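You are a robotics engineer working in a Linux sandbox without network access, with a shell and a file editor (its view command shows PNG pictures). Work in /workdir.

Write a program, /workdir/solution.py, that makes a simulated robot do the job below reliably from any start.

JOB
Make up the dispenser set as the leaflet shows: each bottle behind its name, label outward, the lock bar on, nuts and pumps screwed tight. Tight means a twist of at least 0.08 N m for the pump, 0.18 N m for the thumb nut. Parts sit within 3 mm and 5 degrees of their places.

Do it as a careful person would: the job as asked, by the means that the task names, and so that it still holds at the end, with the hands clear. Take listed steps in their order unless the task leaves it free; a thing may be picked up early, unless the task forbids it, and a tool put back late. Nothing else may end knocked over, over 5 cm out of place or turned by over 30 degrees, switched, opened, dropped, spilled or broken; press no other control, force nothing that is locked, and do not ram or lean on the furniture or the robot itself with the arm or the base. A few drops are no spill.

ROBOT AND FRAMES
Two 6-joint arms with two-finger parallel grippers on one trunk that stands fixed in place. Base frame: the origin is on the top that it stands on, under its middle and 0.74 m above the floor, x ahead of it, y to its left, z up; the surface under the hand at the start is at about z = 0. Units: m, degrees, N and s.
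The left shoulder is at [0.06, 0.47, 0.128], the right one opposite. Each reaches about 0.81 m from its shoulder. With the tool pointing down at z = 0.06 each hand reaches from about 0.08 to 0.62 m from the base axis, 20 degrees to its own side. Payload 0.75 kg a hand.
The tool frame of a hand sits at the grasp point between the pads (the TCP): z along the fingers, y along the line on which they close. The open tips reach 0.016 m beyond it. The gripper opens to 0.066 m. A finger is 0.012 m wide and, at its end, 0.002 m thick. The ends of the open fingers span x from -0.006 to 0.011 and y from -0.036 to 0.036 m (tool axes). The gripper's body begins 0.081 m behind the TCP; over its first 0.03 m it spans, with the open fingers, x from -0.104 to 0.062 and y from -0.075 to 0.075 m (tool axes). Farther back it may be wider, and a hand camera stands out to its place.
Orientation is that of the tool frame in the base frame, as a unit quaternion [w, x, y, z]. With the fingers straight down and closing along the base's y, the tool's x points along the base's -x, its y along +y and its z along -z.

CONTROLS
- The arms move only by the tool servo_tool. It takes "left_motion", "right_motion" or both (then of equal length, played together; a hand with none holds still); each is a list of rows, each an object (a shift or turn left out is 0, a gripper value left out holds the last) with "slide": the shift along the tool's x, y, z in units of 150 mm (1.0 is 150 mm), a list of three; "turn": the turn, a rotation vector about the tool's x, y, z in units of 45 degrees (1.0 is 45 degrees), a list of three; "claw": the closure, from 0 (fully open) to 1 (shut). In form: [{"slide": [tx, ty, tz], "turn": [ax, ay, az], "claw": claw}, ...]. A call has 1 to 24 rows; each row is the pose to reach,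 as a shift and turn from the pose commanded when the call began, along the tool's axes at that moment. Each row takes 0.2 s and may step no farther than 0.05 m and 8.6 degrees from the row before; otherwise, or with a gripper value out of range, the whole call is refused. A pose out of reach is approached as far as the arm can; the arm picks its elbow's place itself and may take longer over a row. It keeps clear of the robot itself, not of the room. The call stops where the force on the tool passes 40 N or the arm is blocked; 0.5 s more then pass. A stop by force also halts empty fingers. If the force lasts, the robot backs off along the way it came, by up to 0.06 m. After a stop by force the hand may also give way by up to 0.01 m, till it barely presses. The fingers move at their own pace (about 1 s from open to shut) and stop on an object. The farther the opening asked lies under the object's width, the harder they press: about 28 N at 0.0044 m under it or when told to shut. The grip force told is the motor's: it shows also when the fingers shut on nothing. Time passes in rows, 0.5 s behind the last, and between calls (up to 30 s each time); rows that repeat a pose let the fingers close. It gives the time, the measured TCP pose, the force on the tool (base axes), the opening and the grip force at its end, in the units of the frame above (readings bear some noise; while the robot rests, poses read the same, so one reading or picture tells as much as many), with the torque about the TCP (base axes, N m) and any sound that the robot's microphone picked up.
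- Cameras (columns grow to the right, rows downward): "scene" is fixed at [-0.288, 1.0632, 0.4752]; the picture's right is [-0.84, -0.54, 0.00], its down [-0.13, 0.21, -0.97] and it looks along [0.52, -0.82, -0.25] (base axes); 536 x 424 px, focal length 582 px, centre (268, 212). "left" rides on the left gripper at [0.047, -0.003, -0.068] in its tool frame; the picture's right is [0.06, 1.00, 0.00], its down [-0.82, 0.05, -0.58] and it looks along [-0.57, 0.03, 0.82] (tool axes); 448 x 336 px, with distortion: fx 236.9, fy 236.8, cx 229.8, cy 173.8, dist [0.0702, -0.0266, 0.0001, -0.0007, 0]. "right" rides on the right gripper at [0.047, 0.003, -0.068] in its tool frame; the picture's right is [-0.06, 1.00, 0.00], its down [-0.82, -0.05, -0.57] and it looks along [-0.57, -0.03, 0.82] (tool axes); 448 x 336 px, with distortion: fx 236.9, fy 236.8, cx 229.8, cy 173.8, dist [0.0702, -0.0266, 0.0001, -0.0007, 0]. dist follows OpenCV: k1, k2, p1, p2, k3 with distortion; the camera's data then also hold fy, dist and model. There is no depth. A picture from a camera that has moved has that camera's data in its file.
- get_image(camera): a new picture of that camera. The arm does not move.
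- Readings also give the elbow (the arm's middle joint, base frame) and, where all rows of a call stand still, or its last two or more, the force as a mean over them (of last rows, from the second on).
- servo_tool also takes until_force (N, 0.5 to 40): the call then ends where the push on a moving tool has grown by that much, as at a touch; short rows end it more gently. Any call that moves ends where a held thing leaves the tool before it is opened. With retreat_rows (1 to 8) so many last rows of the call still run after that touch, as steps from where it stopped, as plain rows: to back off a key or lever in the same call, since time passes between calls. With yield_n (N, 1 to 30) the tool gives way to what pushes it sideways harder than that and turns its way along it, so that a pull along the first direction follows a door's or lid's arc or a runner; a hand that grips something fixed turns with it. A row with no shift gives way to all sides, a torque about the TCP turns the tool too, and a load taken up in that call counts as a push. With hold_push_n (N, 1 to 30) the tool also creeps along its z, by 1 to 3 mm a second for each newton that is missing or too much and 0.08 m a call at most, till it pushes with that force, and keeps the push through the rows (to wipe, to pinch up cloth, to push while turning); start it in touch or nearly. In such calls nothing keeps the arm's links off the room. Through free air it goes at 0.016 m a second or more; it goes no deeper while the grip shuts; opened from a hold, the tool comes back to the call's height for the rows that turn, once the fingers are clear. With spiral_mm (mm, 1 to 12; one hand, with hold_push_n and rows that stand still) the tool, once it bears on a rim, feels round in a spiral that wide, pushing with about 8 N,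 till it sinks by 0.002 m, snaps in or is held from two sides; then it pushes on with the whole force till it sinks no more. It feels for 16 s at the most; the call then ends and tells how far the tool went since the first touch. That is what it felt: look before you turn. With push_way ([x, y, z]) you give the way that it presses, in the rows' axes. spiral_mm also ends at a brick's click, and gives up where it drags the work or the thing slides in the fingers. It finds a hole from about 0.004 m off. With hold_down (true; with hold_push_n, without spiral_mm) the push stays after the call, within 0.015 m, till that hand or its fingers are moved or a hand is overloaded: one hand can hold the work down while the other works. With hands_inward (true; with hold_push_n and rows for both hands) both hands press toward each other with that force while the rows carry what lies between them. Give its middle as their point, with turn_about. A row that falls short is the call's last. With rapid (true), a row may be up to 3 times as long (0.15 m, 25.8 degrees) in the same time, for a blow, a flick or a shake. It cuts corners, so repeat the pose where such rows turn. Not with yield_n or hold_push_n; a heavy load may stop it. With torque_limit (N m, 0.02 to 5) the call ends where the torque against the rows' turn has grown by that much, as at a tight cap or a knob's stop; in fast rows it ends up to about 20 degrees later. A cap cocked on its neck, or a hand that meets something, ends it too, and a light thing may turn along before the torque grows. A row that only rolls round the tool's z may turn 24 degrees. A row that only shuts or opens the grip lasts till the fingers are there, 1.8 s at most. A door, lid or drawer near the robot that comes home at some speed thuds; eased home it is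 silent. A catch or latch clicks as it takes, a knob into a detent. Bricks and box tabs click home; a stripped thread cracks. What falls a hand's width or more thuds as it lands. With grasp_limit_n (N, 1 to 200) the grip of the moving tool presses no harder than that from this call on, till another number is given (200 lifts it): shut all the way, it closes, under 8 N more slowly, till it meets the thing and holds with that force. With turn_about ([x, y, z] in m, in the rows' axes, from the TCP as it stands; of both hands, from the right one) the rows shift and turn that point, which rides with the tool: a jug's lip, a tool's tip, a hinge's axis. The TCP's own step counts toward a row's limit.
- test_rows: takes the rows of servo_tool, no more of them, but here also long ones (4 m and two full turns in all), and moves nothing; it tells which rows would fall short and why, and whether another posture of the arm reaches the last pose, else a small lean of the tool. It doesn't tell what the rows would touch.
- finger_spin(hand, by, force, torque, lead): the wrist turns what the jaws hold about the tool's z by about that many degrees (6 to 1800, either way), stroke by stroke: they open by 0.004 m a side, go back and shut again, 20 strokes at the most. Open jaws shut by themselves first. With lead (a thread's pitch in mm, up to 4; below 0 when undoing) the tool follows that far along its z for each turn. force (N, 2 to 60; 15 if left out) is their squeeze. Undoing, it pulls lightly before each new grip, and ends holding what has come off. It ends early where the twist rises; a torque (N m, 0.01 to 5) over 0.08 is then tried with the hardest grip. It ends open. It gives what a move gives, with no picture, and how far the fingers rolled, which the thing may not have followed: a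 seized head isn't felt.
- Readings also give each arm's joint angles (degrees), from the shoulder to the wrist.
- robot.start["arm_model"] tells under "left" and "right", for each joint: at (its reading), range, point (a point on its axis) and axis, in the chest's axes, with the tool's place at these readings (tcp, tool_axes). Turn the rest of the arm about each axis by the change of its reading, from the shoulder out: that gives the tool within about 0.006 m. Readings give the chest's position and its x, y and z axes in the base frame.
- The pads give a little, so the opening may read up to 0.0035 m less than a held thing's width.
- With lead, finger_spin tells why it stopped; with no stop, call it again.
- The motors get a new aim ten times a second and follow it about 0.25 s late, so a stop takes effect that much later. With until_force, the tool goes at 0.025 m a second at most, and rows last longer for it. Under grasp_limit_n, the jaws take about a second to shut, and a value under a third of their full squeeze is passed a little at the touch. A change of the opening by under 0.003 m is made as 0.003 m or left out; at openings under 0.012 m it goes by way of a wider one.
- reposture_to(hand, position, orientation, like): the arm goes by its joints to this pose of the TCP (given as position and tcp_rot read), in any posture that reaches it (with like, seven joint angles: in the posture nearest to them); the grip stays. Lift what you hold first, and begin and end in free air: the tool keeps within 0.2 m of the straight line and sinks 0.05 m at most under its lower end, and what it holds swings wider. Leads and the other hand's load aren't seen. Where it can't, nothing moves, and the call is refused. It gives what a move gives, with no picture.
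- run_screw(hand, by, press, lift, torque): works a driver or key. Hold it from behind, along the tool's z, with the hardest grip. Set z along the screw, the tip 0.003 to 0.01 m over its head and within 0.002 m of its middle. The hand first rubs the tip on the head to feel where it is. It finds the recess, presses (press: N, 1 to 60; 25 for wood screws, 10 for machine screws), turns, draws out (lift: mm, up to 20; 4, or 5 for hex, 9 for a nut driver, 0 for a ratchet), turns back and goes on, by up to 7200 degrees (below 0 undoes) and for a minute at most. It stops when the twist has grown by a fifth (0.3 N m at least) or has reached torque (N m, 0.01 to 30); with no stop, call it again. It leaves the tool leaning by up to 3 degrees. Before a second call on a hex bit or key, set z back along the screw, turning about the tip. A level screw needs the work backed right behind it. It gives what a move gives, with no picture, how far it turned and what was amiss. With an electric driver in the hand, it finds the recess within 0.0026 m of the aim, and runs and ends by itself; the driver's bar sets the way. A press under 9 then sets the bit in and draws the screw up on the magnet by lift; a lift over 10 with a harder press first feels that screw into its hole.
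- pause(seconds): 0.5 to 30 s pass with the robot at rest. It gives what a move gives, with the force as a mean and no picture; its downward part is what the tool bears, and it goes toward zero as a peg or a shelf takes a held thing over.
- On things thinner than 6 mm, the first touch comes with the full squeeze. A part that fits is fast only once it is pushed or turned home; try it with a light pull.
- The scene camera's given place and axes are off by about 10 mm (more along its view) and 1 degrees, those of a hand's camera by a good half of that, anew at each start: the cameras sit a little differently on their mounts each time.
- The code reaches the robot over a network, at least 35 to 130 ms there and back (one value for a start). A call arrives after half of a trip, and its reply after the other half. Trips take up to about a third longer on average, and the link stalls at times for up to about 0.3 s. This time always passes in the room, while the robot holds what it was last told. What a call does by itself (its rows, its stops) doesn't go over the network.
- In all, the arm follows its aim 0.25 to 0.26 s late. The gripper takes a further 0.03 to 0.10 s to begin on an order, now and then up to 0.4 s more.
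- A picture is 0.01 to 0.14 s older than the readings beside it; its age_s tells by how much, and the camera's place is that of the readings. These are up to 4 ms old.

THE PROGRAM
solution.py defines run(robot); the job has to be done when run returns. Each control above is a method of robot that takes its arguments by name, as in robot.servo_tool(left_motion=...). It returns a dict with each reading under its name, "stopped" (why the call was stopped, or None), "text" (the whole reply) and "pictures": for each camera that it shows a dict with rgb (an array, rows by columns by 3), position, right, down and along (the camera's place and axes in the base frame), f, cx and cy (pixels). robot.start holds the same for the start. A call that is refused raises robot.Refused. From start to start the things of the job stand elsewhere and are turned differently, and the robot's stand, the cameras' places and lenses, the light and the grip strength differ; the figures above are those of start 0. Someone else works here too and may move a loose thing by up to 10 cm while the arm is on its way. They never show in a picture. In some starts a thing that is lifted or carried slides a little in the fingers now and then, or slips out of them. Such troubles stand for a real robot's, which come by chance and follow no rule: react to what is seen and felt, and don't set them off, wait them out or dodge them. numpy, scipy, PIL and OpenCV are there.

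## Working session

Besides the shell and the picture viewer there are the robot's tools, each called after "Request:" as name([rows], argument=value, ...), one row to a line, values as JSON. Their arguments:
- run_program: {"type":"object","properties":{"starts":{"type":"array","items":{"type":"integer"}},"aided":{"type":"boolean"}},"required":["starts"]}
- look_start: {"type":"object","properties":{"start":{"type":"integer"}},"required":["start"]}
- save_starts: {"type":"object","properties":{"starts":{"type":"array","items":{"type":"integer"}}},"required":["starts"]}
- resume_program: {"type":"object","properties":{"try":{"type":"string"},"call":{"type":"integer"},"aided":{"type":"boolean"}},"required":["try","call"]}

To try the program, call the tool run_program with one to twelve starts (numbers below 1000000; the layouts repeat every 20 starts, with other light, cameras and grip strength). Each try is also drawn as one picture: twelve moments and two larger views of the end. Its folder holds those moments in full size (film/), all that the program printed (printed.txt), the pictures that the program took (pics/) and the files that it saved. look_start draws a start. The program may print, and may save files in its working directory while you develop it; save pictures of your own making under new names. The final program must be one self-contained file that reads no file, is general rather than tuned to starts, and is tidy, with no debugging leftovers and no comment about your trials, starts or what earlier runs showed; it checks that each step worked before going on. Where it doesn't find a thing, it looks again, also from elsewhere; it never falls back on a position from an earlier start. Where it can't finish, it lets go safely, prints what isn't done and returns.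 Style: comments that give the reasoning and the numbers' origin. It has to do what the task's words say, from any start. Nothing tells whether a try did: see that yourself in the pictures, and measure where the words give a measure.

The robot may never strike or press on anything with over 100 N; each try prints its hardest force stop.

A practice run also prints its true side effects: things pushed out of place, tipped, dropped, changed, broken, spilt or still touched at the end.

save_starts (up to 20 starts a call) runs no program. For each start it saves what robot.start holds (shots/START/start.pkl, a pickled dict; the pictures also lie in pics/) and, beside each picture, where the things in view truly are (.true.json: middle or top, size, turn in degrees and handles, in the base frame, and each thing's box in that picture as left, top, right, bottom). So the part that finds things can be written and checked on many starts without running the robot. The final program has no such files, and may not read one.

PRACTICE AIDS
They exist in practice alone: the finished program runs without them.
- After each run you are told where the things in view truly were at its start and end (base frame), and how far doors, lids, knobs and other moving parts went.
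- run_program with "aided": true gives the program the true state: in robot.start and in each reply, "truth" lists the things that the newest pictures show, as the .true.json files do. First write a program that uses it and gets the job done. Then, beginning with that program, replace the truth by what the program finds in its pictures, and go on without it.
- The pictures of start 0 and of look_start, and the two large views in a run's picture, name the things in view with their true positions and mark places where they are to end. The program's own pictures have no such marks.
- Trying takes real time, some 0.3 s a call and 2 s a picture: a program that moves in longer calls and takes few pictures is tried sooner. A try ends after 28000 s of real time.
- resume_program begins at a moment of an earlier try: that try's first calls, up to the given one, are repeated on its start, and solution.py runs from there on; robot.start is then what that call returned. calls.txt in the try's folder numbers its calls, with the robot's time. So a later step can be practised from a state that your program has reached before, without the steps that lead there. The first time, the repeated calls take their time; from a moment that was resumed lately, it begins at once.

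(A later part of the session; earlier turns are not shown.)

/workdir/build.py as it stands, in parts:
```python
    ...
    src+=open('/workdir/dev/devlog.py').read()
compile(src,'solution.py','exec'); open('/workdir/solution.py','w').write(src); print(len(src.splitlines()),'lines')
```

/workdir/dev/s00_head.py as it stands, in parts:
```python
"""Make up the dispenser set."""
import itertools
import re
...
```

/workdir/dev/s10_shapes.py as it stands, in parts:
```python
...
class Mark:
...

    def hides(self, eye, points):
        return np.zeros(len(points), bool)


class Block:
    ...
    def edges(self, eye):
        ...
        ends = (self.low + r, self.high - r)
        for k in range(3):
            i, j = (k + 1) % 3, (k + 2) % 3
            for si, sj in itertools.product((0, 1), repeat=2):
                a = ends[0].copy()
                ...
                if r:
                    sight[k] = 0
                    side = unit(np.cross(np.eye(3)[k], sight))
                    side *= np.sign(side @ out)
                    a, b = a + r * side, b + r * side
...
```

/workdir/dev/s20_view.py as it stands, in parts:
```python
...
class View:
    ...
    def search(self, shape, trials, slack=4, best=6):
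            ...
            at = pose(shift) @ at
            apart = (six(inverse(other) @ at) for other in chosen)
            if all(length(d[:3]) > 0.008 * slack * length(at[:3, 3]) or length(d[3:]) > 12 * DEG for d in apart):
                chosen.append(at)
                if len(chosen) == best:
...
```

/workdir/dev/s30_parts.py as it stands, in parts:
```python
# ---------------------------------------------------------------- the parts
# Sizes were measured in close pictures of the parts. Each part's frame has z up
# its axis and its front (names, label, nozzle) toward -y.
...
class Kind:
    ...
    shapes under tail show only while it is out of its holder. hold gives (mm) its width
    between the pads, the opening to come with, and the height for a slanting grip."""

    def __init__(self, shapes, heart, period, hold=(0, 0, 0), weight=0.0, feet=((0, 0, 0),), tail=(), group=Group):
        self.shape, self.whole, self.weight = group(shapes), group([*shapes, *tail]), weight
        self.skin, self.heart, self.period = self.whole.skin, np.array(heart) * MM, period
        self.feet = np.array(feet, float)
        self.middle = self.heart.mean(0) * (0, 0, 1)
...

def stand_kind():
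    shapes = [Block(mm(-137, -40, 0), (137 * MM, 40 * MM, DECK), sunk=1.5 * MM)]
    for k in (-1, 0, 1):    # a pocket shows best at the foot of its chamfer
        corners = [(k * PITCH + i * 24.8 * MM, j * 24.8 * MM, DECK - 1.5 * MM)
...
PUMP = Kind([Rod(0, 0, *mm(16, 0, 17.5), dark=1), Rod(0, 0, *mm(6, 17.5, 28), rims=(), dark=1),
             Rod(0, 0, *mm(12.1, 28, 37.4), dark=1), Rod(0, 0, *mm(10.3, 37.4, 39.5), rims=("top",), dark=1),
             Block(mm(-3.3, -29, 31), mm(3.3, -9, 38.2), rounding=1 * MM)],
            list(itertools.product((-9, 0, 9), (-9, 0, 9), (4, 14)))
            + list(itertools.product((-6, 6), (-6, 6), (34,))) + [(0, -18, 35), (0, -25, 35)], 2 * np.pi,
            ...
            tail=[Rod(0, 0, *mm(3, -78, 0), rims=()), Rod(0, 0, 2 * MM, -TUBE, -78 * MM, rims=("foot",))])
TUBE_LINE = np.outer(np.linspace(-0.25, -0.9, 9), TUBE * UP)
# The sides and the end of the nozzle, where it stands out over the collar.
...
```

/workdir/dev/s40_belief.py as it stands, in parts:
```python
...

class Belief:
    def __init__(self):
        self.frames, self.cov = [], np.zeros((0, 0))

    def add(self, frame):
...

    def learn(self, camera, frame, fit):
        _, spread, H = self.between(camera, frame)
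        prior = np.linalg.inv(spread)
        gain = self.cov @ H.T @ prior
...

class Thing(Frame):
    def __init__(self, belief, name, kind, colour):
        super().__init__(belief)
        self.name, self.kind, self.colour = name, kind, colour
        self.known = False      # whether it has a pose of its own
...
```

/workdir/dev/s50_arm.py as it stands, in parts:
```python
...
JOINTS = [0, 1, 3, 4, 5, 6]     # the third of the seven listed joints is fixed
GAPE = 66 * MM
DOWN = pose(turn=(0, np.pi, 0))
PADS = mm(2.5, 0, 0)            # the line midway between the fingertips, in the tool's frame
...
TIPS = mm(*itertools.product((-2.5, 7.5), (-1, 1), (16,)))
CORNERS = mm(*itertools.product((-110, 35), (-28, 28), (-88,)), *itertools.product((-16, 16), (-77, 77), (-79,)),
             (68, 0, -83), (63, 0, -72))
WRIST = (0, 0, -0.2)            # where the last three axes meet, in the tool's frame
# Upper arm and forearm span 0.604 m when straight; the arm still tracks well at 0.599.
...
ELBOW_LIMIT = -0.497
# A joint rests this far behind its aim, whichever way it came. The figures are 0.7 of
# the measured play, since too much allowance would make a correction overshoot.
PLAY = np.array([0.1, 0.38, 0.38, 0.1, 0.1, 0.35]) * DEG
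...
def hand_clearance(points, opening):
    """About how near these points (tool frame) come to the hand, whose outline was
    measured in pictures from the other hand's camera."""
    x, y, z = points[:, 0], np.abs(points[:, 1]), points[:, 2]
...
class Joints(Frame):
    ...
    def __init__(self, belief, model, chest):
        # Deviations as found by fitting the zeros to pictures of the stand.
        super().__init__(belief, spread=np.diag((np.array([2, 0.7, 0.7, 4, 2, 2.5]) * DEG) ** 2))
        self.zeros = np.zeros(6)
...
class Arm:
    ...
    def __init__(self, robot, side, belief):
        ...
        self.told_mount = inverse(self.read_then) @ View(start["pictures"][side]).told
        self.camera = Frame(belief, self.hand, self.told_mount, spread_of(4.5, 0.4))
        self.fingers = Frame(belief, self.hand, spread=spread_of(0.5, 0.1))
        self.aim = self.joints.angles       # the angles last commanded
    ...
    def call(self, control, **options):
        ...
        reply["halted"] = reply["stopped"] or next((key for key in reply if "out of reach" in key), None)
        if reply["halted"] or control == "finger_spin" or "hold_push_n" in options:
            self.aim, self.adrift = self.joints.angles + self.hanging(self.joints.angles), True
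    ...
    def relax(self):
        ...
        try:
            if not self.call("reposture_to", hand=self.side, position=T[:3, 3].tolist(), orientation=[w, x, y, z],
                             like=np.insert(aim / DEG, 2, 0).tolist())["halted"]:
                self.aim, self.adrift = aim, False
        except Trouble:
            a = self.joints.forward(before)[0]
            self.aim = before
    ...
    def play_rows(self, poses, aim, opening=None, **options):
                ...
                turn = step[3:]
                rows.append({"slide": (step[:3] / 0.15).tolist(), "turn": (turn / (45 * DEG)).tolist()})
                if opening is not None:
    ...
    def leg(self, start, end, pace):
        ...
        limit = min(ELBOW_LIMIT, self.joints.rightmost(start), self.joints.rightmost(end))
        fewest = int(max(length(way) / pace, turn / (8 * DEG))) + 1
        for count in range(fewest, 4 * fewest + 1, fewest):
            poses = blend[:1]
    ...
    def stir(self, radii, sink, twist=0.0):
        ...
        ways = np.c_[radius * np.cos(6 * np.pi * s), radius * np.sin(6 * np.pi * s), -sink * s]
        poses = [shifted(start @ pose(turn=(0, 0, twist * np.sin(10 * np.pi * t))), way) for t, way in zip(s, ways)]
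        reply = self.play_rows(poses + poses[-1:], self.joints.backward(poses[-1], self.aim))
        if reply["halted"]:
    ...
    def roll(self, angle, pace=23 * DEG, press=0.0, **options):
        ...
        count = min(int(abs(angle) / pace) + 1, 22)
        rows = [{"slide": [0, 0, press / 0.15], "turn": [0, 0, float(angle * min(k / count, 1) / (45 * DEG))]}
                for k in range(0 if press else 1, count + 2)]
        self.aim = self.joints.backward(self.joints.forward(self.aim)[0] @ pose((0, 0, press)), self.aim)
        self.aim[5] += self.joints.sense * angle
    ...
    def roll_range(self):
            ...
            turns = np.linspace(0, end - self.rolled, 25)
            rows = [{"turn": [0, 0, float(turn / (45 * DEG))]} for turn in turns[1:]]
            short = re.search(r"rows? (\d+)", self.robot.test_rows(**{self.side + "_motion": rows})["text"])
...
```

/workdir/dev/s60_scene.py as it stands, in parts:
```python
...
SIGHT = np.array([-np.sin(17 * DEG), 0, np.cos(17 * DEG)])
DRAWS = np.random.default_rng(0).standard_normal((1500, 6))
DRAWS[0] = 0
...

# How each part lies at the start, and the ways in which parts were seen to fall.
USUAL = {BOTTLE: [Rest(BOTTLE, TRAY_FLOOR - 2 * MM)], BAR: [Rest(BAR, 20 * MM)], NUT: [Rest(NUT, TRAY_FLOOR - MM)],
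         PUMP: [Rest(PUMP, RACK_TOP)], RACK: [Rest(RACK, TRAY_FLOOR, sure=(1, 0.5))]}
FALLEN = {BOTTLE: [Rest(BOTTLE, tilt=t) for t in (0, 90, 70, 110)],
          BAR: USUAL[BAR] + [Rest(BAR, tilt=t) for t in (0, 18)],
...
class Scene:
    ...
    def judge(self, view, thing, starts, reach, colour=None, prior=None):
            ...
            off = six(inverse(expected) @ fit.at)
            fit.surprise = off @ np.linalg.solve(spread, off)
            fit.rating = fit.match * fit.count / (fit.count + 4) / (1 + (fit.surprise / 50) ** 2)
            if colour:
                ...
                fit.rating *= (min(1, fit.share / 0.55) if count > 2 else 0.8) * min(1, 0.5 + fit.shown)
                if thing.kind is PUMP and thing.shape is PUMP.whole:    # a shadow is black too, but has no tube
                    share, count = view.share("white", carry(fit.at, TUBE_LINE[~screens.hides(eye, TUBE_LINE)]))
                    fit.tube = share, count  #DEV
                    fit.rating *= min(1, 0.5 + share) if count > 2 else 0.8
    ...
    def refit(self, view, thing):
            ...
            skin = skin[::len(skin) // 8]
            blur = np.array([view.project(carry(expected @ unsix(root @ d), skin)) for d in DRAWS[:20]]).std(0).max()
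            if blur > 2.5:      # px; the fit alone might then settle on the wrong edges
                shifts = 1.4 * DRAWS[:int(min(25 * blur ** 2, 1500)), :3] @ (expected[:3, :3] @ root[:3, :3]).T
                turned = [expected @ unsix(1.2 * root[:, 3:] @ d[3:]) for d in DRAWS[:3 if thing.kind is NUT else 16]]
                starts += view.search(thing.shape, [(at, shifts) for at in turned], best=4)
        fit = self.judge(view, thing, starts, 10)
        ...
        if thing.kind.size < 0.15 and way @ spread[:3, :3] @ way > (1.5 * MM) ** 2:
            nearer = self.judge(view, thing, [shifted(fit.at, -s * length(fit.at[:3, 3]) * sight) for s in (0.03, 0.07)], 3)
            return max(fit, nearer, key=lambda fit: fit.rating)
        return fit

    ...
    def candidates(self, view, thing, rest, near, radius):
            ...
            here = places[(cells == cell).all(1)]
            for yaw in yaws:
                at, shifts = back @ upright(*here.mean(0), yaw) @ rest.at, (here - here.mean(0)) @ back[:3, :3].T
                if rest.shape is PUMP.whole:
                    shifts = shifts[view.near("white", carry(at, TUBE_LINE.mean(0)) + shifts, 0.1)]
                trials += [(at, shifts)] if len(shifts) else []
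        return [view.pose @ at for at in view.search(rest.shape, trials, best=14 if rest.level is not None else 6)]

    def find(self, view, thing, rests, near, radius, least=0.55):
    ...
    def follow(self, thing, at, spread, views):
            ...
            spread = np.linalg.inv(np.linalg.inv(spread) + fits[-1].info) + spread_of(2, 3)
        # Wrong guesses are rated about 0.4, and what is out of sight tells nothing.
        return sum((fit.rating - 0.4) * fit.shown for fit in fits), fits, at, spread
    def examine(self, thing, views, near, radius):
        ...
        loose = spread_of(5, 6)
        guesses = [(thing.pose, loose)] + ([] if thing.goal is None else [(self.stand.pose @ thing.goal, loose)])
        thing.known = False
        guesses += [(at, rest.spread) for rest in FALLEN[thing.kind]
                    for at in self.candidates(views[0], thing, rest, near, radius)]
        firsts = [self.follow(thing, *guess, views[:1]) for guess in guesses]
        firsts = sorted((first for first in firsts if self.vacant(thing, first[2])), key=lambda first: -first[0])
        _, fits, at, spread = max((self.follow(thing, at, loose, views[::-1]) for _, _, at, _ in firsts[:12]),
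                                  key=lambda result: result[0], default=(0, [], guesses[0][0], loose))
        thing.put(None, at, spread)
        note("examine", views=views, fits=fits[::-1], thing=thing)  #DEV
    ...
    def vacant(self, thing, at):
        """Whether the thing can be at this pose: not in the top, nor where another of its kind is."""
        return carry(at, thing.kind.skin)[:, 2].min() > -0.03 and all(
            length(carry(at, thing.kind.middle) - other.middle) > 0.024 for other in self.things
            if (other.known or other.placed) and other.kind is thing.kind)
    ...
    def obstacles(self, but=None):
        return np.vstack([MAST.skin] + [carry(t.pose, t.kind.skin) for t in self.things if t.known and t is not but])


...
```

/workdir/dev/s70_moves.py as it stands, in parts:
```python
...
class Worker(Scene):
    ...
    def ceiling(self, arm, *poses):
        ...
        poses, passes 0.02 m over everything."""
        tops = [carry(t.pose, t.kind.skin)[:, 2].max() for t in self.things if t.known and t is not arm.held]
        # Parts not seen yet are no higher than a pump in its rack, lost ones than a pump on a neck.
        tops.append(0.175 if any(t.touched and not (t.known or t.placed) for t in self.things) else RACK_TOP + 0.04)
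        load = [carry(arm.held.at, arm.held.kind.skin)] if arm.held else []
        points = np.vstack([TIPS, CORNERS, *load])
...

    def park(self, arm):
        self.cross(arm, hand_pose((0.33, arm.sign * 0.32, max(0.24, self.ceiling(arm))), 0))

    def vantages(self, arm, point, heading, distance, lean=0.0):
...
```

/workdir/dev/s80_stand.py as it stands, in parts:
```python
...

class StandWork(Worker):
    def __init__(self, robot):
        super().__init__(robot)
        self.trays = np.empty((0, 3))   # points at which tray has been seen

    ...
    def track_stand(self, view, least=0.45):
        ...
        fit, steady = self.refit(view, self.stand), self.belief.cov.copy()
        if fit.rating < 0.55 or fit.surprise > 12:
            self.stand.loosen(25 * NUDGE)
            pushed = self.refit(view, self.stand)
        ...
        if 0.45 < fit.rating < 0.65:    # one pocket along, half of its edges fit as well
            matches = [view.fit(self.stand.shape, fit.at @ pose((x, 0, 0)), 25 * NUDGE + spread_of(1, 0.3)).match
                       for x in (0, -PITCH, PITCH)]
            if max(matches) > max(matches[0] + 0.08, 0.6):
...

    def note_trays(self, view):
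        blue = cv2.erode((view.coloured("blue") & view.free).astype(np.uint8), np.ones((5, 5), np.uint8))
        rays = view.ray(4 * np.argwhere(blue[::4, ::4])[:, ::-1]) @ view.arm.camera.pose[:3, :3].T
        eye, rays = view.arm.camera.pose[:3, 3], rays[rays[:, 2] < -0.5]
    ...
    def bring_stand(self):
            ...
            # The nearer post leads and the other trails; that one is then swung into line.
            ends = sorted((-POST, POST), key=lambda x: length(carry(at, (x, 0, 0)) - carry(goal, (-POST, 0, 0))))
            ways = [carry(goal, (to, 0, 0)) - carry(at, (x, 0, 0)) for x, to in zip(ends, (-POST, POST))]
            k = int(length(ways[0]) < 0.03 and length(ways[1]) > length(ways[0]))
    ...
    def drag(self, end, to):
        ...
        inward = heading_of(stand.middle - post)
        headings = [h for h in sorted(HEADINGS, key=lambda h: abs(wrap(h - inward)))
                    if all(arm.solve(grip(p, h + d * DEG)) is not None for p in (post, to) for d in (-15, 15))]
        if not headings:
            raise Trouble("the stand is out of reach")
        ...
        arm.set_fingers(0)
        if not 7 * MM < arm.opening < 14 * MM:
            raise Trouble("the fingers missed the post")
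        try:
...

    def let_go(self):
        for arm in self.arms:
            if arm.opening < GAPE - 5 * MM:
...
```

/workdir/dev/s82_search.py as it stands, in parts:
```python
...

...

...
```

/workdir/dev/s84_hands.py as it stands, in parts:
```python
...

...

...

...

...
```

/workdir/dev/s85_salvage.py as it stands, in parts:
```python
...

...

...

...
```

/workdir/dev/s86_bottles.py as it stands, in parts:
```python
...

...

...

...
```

```bash
cd /workdir && rm -rf tmp/dev_bak_057 && cp -r dev tmp/dev_bak_057 && python3 - <<'EOF'
import sys; sys.path.insert(0,'/workdir/tmp')
from sub import sub
sub('s00_head.py','''"""Make up the dispenser set."""
''','''"""Make up the dispenser set, in the leaflet's order: bottles, lock bar, thumb nuts, pumps.

The parts have under 1 mm of play, while the arms are read several degrees wrong and rest
up to 0.01 m off their command. So all aiming is done by eye: the edges of simple shapes are
fitted to the hand cameras' pictures, and each fit corrects both the part and the arm.
The stand is first drawn to where both arms reach it. A step that fails raises Trouble; the
hands are then freed, the part is searched for, and the step is begun again.

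Units are m, radians, N and N m, unless a name or a comment says otherwise.
"""
''')
sub('s10_shapes.py','''    def hides(self, eye, points):
        shrink = 0.3 * MM + 0.3 * self.rounding
''','''    def hides(self, eye, points):
        shrink = 0.3 * MM + 0.3 * self.rounding     # so that it does not hide its own edges
''','''        for k in range(3):
            i, j = (k + 1) % 3, (k + 2) % 3
''','''        for k in range(3):      # four edges run along each axis
            i, j = (k + 1) % 3, (k + 2) % 3
''','''                if r:
                    sight[k] = 0
''','''                if r:       # the outline lies where the sight grazes the rounding
                    sight[k] = 0
''')
sub('s20_view.py','''            apart = (six(inverse(other) @ at) for other in chosen)
            if all(length(d[:3]) > 0.008 * slack * length(at[:3, 3]) or length(d[3:]) > 12 * DEG for d in apart):
''','''            gap = 2 * slack / 250 * length(at[:3, 3])       # twice the slack, at 250 px a radian
            apart = (six(inverse(other) @ at) for other in chosen)
            if all(length(d[:3]) > gap or length(d[3:]) > 12 * DEG for d in apart):
''')
sub('s30_parts.py','''    between the pads, the opening to come with, and the height for a slanting grip."""

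    def __init__(self, shapes, heart, period, hold=(0, 0, 0), weight=0.0, feet=((0, 0, 0),), tail=(), group=Group):
''','''    between the pads, the opening to come with, and the height for a slanting grip.
    feet are the points that have to meet their places."""

    def __init__(self, shapes, heart, period, hold=(0, 0, 0), weight=0.0,
                 feet=((0, 0, 0),), tail=(), group=Group):
''','''def stand_kind():
''','''def stand_kind():
    """A base with three pockets, and at each end a post with a stud on top."""
''','''             Rod(0, 0, *mm(12.1, 28, 37.4), dark=1), Rod(0, 0, *mm(10.3, 37.4, 39.5), rims=("top",), dark=1),
''','''             Rod(0, 0, *mm(12.1, 28, 37.4), dark=1),
             Rod(0, 0, *mm(10.3, 37.4, 39.5), rims=("top",), dark=1),
''','''# Sizes were measured in close pictures of the parts. Each''','''# Sizes are those of the set, taken from close pictures. Each''','''TUBE_LINE =''','''# Points along the white dip tube.
TUBE_LINE =''')
sub('s40_belief.py','''class Belief:
''','''class Belief:
    """The frames, and the joint covariance of their errors."""

''','''    def learn(self, camera, frame, fit):
''','''    def learn(self, camera, frame, fit):
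        """Correct all frames by a fit, which already has the expected pose worked in."""
''','''class Thing(Frame):
''','''class Thing(Frame):
    """A part of the set, and how far the work on it has got."""

''')
sub('s50_arm.py','''CORNERS = mm(*itertools.product((-110, 35), (-28, 28), (-88,)), *itertools.product((-16, 16), (-77, 77), (-79,)),
             (68, 0, -83), (63, 0, -72))
''','''CORNERS = mm(*itertools.product((-110, 35), (-28, 28), (-88,)),
             *itertools.product((-16, 16), (-77, 77), (-79,)), (68, 0, -83), (63, 0, -72))
''','''# A joint rests this far behind its aim, whichever way it came. The figures are 0.7 of
# the measured play, since too much allowance would make a correction overshoot.''','''# Friction leaves a joint short of its aim, whichever way it came. The figures are 0.7 of
# that play, since too much allowance would make a correction overshoot.''',
'''    """About how near these points (tool frame) come to the hand, whose outline was
    measured in pictures from the other hand's camera."""''','''    """About how near these points (tool frame) come to the hand, whose outline is
    as the other hand's camera shows it."""''',
'''        # Deviations as found by fitting the zeros to pictures of the stand.
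''','''        # The hand is read 2 to 6 degrees wrong, most of which lies in the wrist's light joints.
''',
'''        if reply["halted"] or control == "finger_spin" or "hold_push_n" in options:''','''        if reply["halted"] or "hold_push_n" in options:''',
'''            if not self.call("reposture_to", hand=self.side, position=T[:3, 3].tolist(), orientation=[w, x, y, z],
                             like=np.insert(aim / DEG, 2, 0).tolist())["halted"]:
                self.aim, self.adrift = aim, False
        except Trouble:
''','''            reply = self.call("reposture_to", hand=self.side, position=T[:3, 3].tolist(),
                              orientation=[w, x, y, z], like=np.insert(aim / DEG, 2, 0).tolist())
            if not reply["halted"]:
                self.aim, self.adrift = aim, False
        except Trouble:     # refused, so the same has to be done by rows
''',
'''        poses = [shifted(start @ pose(turn=(0, 0, twist * np.sin(10 * np.pi * t))), way) for t, way in zip(s, ways)]
''','''        rocking = twist * np.sin(10 * np.pi * s)
        poses = [shifted(start @ pose(turn=(0, 0, rock)), way) for rock, way in zip(rocking, ways)]
''',
'''        rows = [{"slide": [0, 0, press / 0.15], "turn": [0, 0, float(angle * min(k / count, 1) / (45 * DEG))]}
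                for k in range(0 if press else 1, count + 2)]
''','''        turns = [angle * min(k / count, 1) for k in range(0 if press else 1, count + 2)]
        rows = [{"slide": [0, 0, press / SLIDE], "turn": [0, 0, float(turn / TURN)]} for turn in turns]
''',
'''rows.append({"slide": (step[:3] / 0.15).tolist(), "turn": (turn / (45 * DEG)).tolist()})''','''rows.append({"slide": (step[:3] / SLIDE).tolist(), "turn": (turn / TURN).tolist()})''',
'''[0, 0, float(turn / (45 * DEG))]} for turn in turns[1:]]''','''[0, 0, float(turn / TURN)]} for turn in turns[1:]]''',
'''GAPE = 66 * MM
''','''SLIDE, TURN = 0.15, 45 * DEG    # the units of a row
GAPE = 66 * MM
''',
'''        fewest = int(max(length(way) / pace, turn / (8 * DEG))) + 1
''','''        fewest = int(max(length(way) / pace, turn / (8 * DEG))) + 1     # a row may turn 8.6 degrees
''',
'''        self.camera = Frame(belief, self.hand, self.told_mount, spread_of(4.5, 0.4))
''','''        # The camera sits about 5 mm and half a degree off its given place.
        self.camera = Frame(belief, self.hand, self.told_mount, spread_of(4.5, 0.4))
''')
sub('s60_scene.py','''# How each part lies at the start, and the ways in which parts were seen to fall.
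USUAL = {BOTTLE: [Rest(BOTTLE, TRAY_FLOOR - 2 * MM)], BAR: [Rest(BAR, 20 * MM)], NUT: [Rest(NUT, TRAY_FLOOR - MM)],
         PUMP: [Rest(PUMP, RACK_TOP)], RACK: [Rest(RACK, TRAY_FLOOR, sure=(1, 0.5))]}
''','''# How each part is laid out on its tray, and the ways in which it can come to lie after a fall.
USUAL = {BOTTLE: [Rest(BOTTLE, TRAY_FLOOR - 2 * MM)], BAR: [Rest(BAR, 20 * MM)],
         NUT: [Rest(NUT, TRAY_FLOOR - MM)], PUMP: [Rest(PUMP, RACK_TOP)],
         RACK: [Rest(RACK, TRAY_FLOOR, sure=(1, 0.5))]}
''','''DRAWS = np.random''','''# A fixed sample of errors, by which the poses that a part is likely to have are tried.
DRAWS = np.random''',
'''            fit.surprise = off @ np.linalg.solve(spread, off)
''','''            fit.surprise = off @ np.linalg.solve(spread, off)       # 6 on average if all is well
''',
'''                if thing.kind is PUMP and thing.shape is PUMP.whole:    # a shadow is black too, but has no tube
                    share, count = view.share("white", carry(fit.at, TUBE_LINE[~screens.hides(eye, TUBE_LINE)]))
''','''                if thing.shape is PUMP.whole:   # a shadow is black too, but has no tube
                    tube = TUBE_LINE[~screens.hides(eye, TUBE_LINE)]
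                    share, count = view.share("white", carry(fit.at, tube))
''',
'''            blur = np.array([view.project(carry(expected @ unsix(root @ d), skin)) for d in DRAWS[:20]]).std(0).max()
            if blur > 2.5:      # px; the fit alone might then settle on the wrong edges
                shifts = 1.4 * DRAWS[:int(min(25 * blur ** 2, 1500)), :3] @ (expected[:3, :3] @ root[:3, :3]).T
                turned = [expected @ unsix(1.2 * root[:, 3:] @ d[3:]) for d in DRAWS[:3 if thing.kind is NUT else 16]]
''','''            pixels = [view.project(carry(expected @ unsix(root @ d), skin)) for d in DRAWS[:20]]
            blur = np.std(pixels, axis=0).max()
            if blur > 2.5:      # px; the fit alone might then settle on the wrong edges
                draws = DRAWS[:int(25 * blur ** 2), :3]
                shifts = 1.4 * draws @ (expected[:3, :3] @ root[:3, :3]).T
                turns = DRAWS[:3 if thing.kind is NUT else 16, 3:]
                turned = [expected @ unsix(1.2 * root[:, 3:] @ turn) for turn in turns]
''',
'''            nearer = self.judge(view, thing, [shifted(fit.at, -s * length(fit.at[:3, 3]) * sight) for s in (0.03, 0.07)], 3)
            return max(fit, nearer, key=lambda fit: fit.rating)
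''','''            nearer = [shifted(fit.at, -share * length(fit.at[:3, 3]) * sight) for share in (0.03, 0.07)]
            return max(fit, self.judge(view, thing, nearer, 3), key=lambda fit: fit.rating)
''',
'''            for yaw in yaws:
                at, shifts = back @ upright(*here.mean(0), yaw) @ rest.at, (here - here.mean(0)) @ back[:3, :3].T
''','''            for yaw in yaws:
                at = back @ upright(*here.mean(0), yaw) @ rest.at
                shifts = (here - here.mean(0)) @ back[:3, :3].T
''',
'''        return [view.pose @ at for at in view.search(rest.shape, trials, best=14 if rest.level is not None else 6)]
''','''        found = view.search(rest.shape, trials, best=6 if rest.level is None else 14)
        return [view.pose @ at for at in found]
''',
'''        guesses = [(thing.pose, loose)] + ([] if thing.goal is None else [(self.stand.pose @ thing.goal, loose)])
''','''        guesses = [(thing.pose, loose)]
        if thing.goal is not None:
            guesses.append((self.stand.pose @ thing.goal, loose))
''',
'''        firsts = [self.follow(thing, *guess, views[:1]) for guess in guesses]
        firsts = sorted((first for first in firsts if self.vacant(thing, first[2])), key=lambda first: -first[0])
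        _, fits, at, spread = max((self.follow(thing, at, loose, views[::-1]) for _, _, at, _ in firsts[:12]),
                                  key=lambda result: result[0], default=(0, [], guesses[0][0], loose))
''','''        firsts = sorted((self.follow(thing, *guess, views[:1]) for guess in guesses), key=lambda f: -f[0])
        likely = [at for _, _, at, _ in firsts if self.vacant(thing, at)][:12]
        _, fits, at, spread = max((self.follow(thing, at, loose, views[::-1]) for at in likely),
                                  key=lambda result: result[0], default=(0, [], guesses[0][0], loose))
''',
'''        return np.vstack([MAST.skin] + [carry(t.pose, t.kind.skin) for t in self.things if t.known and t is not but])
''','''        """Points on the mast and on the known parts, but for one."""
        parts = [thing for thing in self.things if thing.known and thing is not but]
        return np.vstack([MAST.skin] + [carry(part.pose, part.kind.skin) for part in parts])
''',
'''        # Wrong guesses are rated about 0.4, and what is out of sight tells nothing.''','''        # Chance edges give a rating of about 0.4, and what is out of sight tells nothing.''',
'''        """Whether the thing can be at this pose: not in the top, nor where another of its kind is."""
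''','''        """Whether the thing can be at this pose: not in the top, nor where another of its kind is.
        Two nuts, the smallest parts, cannot be nearer to each other than 0.026 m."""
''')
sub('s70_moves.py','''        tops = [carry(t.pose, t.kind.skin)[:, 2].max() for t in self.things if t.known and t is not arm.held]
        # Parts not seen yet are no higher than a pump in its rack, lost ones than a pump on a neck.
        tops.append(0.175 if any(t.touched and not (t.known or t.placed) for t in self.things) else RACK_TOP + 0.04)
''','''        parts = [thing for thing in self.things if thing.known and thing is not arm.held]
        tops = [carry(part.pose, part.kind.skin)[:, 2].max() for part in parts]
        # Parts not seen yet are no higher than a pump in its rack, lost ones than a pump on a neck.
        lost = any(thing.touched and not (thing.known or thing.placed) for thing in self.things)
        tops.append(0.175 if lost else RACK_TOP + 0.04)
''','''    def park(self, arm):
''','''    def park(self, arm):
        """Wait high over the arm's own tray."""
''')
sub('s80_stand.py','''class StandWork(Worker):
''','''class StandWork(Worker):
    """Finding the stand, keeping track of it, and drawing it within reach."""

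''','''            matches = [view.fit(self.stand.shape, fit.at @ pose((x, 0, 0)), 25 * NUDGE + spread_of(1, 0.3)).match
''','''            spread = 25 * NUDGE + spread_of(1, 0.3)
            matches = [view.fit(self.stand.shape, fit.at @ pose((x, 0, 0)), spread).match
''','''        if fit.rating < 0.55 or fit.surprise > 12:
''','''        if fit.rating < 0.55 or fit.surprise > 12:      # a good fit is rated 0.6 to 0.85
''','''    def note_trays(self, view):
''','''    def note_trays(self, view):
        """Keep where the picture shows blue, at the trays' height, in the strip between the arms."""
''','''            ends = sorted((-POST, POST), key=lambda x: length(carry(at, (x, 0, 0)) - carry(goal, (-POST, 0, 0))))
''','''            inner = carry(goal, (-POST, 0, 0))
            ends = sorted((-POST, POST), key=lambda x: length(carry(at, (x, 0, 0)) - inner))
''','''        headings = [h for h in sorted(HEADINGS, key=lambda h: abs(wrap(h - inward)))
                    if all(arm.solve(grip(p, h + d * DEG)) is not None for p in (post, to) for d in (-15, 15))]
''','''        # The camera is to look along the stand, with 15 degrees of roll in hand either way.
        headings = [h for h in sorted(HEADINGS, key=lambda h: abs(wrap(h - inward))) if all(
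            arm.solve(grip(p, h + d * DEG)) is not None for p in (post, to) for d in (-15, 15))]
''','''        if not 7 * MM < arm.opening < 14 * MM:
''','''        if not 7 * MM < arm.opening < 14 * MM:      # a post is 12 mm thick
''','''    def let_go(self):
''','''    def let_go(self):
        """Open whichever hand is not open, without a jerk."""
''')
sub('s82_search.py','''# The two trays lie one before each arm.
TRAYS = {"left": np.array([0.36, 0.31, 0]), "right": np.array([0.36, -0.24, 0])}
''','''# Where to look first: the middle of the top, and the tray before each arm.
MIDDLE = np.array([0.37, 0.03, 0])
TRAYS = {"left": np.array([0.36, 0.31, 0]), "right": np.array([0.36, -0.24, 0])}
''','''class Searching(StandWork):
''','''class Searching(StandWork):
    """Finding parts on their trays, or wherever they have been moved to or have fallen."""

''','''        for arm in sorted(self.arms, key=lambda arm: arm.overreach(vantage(point, heading, distance, lean))):
''','''        T = vantage(point, heading, distance, lean)
        for arm in sorted(self.arms, key=lambda arm: arm.overreach(T)):
''','''                view = self.peer(place, self.outward(arm, place) + arm.sign * turn * DEG, distance, 12 * DEG)
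''','''                heading = self.outward(arm, place) + arm.sign * turn * DEG
                view = self.peer(place, heading, distance, 12 * DEG)
''')
sub('s84_hands.py','''class Handling(Searching):
''','''class Handling(Searching):
    """Taking parts, watching them in the hand, and fitting them into their places."""

''','''        return all(arm.solve(P) is not None for P in (*rolled, arm.eased(way_in), arm.eased(raised(way_in, 0.24))))
''','''        needed = *rolled, arm.eased(way_in), arm.eased(raised(way_in, 0.24))
        return all(arm.solve(P) is not None for P in needed)
''','''            return arm.eased(shifted(at, height * UP) @ inverse(thing.at), carry(thing.at, thing.kind.middle))
''','''            T = shifted(at, height * UP) @ inverse(thing.at)
            return arm.eased(T, carry(thing.at, thing.kind.middle))
''','''        for attempt in range(10):
''','''        for _ in range(10):
''','''    def astray(self, thing):
''','''    def astray(self, thing):
        """How far the thing's feet are from their places (stand axes)."""
''')
sub('s85_salvage.py','''class Salvage(Handling):
''','''class Salvage(Handling):
    """Taking a part in the usual way if that can be done, and else first standing it up."""

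''','''        """The ways to take a part as it lies, the best first: arm, grip, and the grip's lean on the part."""
''','''        """The ways to take a part as it lies, best first: arm, grip, and its lean on the part."""
''','''        for x, side, lean in itertools.product(BAR_GRIPS if kind is BAR else [0], sides, range(-175, 180, 10)):
''','''        places = BAR_GRIPS if kind is BAR else [0]
        for x, side, lean in itertools.product(places, sides, range(-175, 180, 10)):
''','''        spots = [np.array([x, y, 0]) for x in np.arange(0.14, 0.47, 0.04) for y in np.arange(0.02, 0.19, 0.02)]
''','''        spots = [np.array([x, y, 0]) for x in np.arange(0.14, 0.47, 0.04)
                 for y in np.arange(0.02, 0.19, 0.02)]
''','''            yield from (thing.home @ pose(turn=yaw * UP) for yaw in (0, np.pi) if standing and thing.home is not None)
''','''            if standing and thing.home is not None:
                yield from (thing.home @ pose(turn=yaw * UP) for yaw in (0, np.pi))
''','''        leans = [lean - np.sign(lean) * short * DEG for short in ((0, 10, 20) if thing.kind is NUT else (0,))]
''','''        shorts = (0, 10, 20) if thing.kind is NUT else (0,)
        leans = [lean - np.sign(lean) * short * DEG for short in shorts]
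''')
sub('s86_bottles.py','''NAME_PLATE =''','''# Points on a name's plate (stand's frame), and in lines across a bottle's label.
NAME_PLATE =''','''class BottleWork(Salvage):
''','''class BottleWork(Salvage):
    """Putting each bottle behind its name, label outward."""

''','''            *plates, wood = [view.redness(carry(at, NAME_PLATE + (x, 0, 0))) for x in (-PITCH, 0, PITCH, 0.11)]
''','''            *plates, wood = [view.redness(carry(at, NAME_PLATE + (x, 0, 0)))
                             for x in (-PITCH, 0, PITCH, 0.11)]
''','''    def set_bottle(self, bottle):
''','''    def set_bottle(self, bottle):
        """Put the bottle into its pocket, and see that it is down and shows its label."""
''')
sub('s88_bar.py','''class BarWork(BottleWork):
    def set_bar(self):
''','''class BarWork(BottleWork):
    """Laying the lock bar over necks and studs."""

    def set_bar(self):
''','''        if abs(wrap(yaw_of(bar.pose) - yaw_of(self.stand.pose))) > 90 * DEG:
''','''        if abs(wrap(yaw_of(bar.pose) - yaw_of(self.stand.pose))) > 90 * DEG:    # its ends are alike
''')
sub('s90_nuts.py','''class ScrewWork(BarWork):
''','''class ScrewWork(BarWork):
    """Putting nuts and pumps on their threads, and screwing them tight."""

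''','''                if off[2] < (thread.start + thread.rim) / 2 and length(off[:2]) < 4.5 * MM and tilt_of(thing.pose) < 12 * DEG:
''','''                dropped = off[2] < (thread.start + thread.rim) / 2
                if dropped and length(off[:2]) < 4.5 * MM and tilt_of(thing.pose) < 12 * DEG:
''','''        height = (self.stand.pose @ thing.goal)[2, 3] + thread.start * max(0, 1 - thing.turned / thread.turn)
''','''        to_go = thread.start * max(0, 1 - thing.turned / thread.turn)
        height = (self.stand.pose @ thing.goal)[2, 3] + to_go
''','''            twist, stopped = self.turn_on(arm, thing, min(angle, high - arm.rolled), pace, torque_limit=0.07)
''','''            angle = min(angle, high - arm.rolled)
            twist, stopped = self.turn_on(arm, thing, angle, pace, torque_limit=0.07)
''','''    def set_nut(self, nut, end):
''','''    def set_nut(self, nut, end):
        """Screw a nut onto the stud at this end, or go on with one that is already on it."""
''','''            self.take(nut, [arm], [hand_pose(CARRY_GRIP, outward + turn) for turn in sorted(wrap(HEADINGS), key=abs)])
''','''            grips = [hand_pose(CARRY_GRIP, outward + turn) for turn in sorted(wrap(HEADINGS), key=abs)]
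            self.take(nut, [arm], grips)
''','''            return np.prod([view.steps(*edge, 2)[1].max(1).mean() if len(edge[0]) > 2 else 0 for edge in edges])

        turns = np.arange(0, 360, 4) * DEG
        scores = np.array([clearness(pump.seen_from(view.arm.camera) @ upright(0, 0, 0, turn)) for turn in turns])
''','''            if any(len(pixels) < 3 for pixels, _, _ in edges):
                return 0.0
            return np.prod([view.steps(*edge, 2)[1].max(1).mean() for edge in edges])

        turns, now = np.arange(0, 360, 4) * DEG, pump.seen_from(view.arm.camera)
        scores = np.array([clearness(now @ upright(0, 0, 0, turn)) for turn in turns])
''','''    def set_pump(self, pump, bottle):
''','''    def set_pump(self, pump, bottle):
        """Screw a pump onto this bottle, or go on with one that is already on it."""
''','''            # It gets tight after two whole turns, so put on facing front it ends as in the leaflet.
''','''            # Its thread has two whole turns, so put on facing front it ends about as in the leaflet.
''','''PUMP_SEAT = 120.5 * MM
PUMP_TOP = 39.5 * MM
''','''PUMP_SEAT = 120.5 * MM  # the collar's foot when it is tight, over the stand's foot
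PUMP_TOP = 39.5 * MM    # the head's top, over the collar's foot
''','''SLIDING = 0.145         # N m; about what the pads pass on while they slide
''','''SLIDING = 0.145         # N m; about what a weak grip passes on while its pads slide
''')
sub('s95_job.py','''class Job(ScrewWork):
''','''class Job(ScrewWork):
    """The steps in their order, and what is done when one of them fails."""

''','''        if self.bottles[0].goal is not None and not self.bar.placed and self.spare_reach(self.stand.pose) < -0.01:
''','''        begun = self.bottles[0].goal is not None
        if begun and not self.bar.placed and self.spare_reach(self.stand.pose) < -0.01:
''','''        for arm, near in ((self.left, np.array([0.37, 0.03, 0])), (self.right, None)):
            self.survey_stand(arm, self.stand.middle if self.stand.known else near, 3)
''','''        """Both hands look at the stand from three sides, which also gives their joints' zeros."""
        for arm in self.arms:
            self.survey_stand(arm, self.stand.middle if self.stand.known else MIDDLE, 3)
''','''    def stand_back(self):
''','''    def stand_back(self):
        """End with both hands empty and clear of the set."""
''','''        """The leaflet's steps in their order, each with what is done after it."""''','''        """The leaflet's steps in their order: what each is about, its method, and the arguments."""''',
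'''def run(robot):
''','''def run(robot):
    """Do the steps as far as they can be done, and clear the hands in any case."""
''')
EOF
python3 build.py; for f in dev/s*.py; do awk -v f=$(basename $f) 'length>110 && !/#DEV$/ {print f":"FNR": "$0}' $f; done
cat > tmp/eq.py <<'EOF'
"""eq.py RUN [src]: replays src against the run's replies and compares the calls' arguments"""
import sys,os,json,numpy as np
sys.path.insert(0,'/workdir'); import replay
d='/workdir/runs/'+sys.argv[1]; src=sys.argv[2] if len(sys.argv)>2 else '/workdir/solution.py'
def flat(k):
    if isinstance(k,dict): return [x for a in sorted(k) for x in flat(k[a])]
    if isinstance(k,(list,tuple)): return [x for a in k for x in flat(a)]
    return [] if isinstance(k,str) else [float(k)]
worst=[0,0]
class F(replay.Fake):
    def __getattr__(s,name):
        inner=replay.Fake.__getattr__(s,name)
        def call(**k):
            if s.i+1<len(s.R):
                a,b=flat(k),flat(s.R[s.i+1][1])
                e=np.abs(np.subtract(a,b)).max(initial=0) if len(a)==len(b) else 99
                if e>worst[0]: worst[:]=e,s.i+1
            return inner(**k)
        return call
os.makedirs('/workdir/tmp/eq'+sys.argv[1],exist_ok=True); os.chdir('/workdir/tmp/eq'+sys.argv[1])
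g={'__name__':'sol'}; exec(compile(open(src).read(),src,'exec'),g); f=F(d)
try: g['run'](f)
except replay.Done: pass
print(sys.argv[1],'calls',f.i,'of',len(f.R)-1,'worst',worst)
EOF
python3 build.py final && cp solution.py tmp/final.py && (python3 tmp/eq.py 057_start227 /workdir/tmp/final.py & python3 tmp/eq.py 057_start229 /workdir/tmp/final.py; wait)
```

```text
2599 lines
2493 lines
The dispenser set is made up.
057_start229 calls 792 of 792 worst [0, 0]
The dispenser set is made up.
057_start227 calls 842 of 842 worst [0, 0]
```

```bash
cd /workdir; ls; wc -l solution.py; cmp solution.py tmp/final.py && echo same; grep -n "note(\|#DEV\|open(\|truth\|imwrite\|pickle" solution.py | head; python3 -c "import ast;ast.parse(open('solution.py').read());print('ok')"
```

```text
build.py
dev
pics
replay.py
runs
shots
solution.py
start0
tmp
2493 solution.py
same
ok
```

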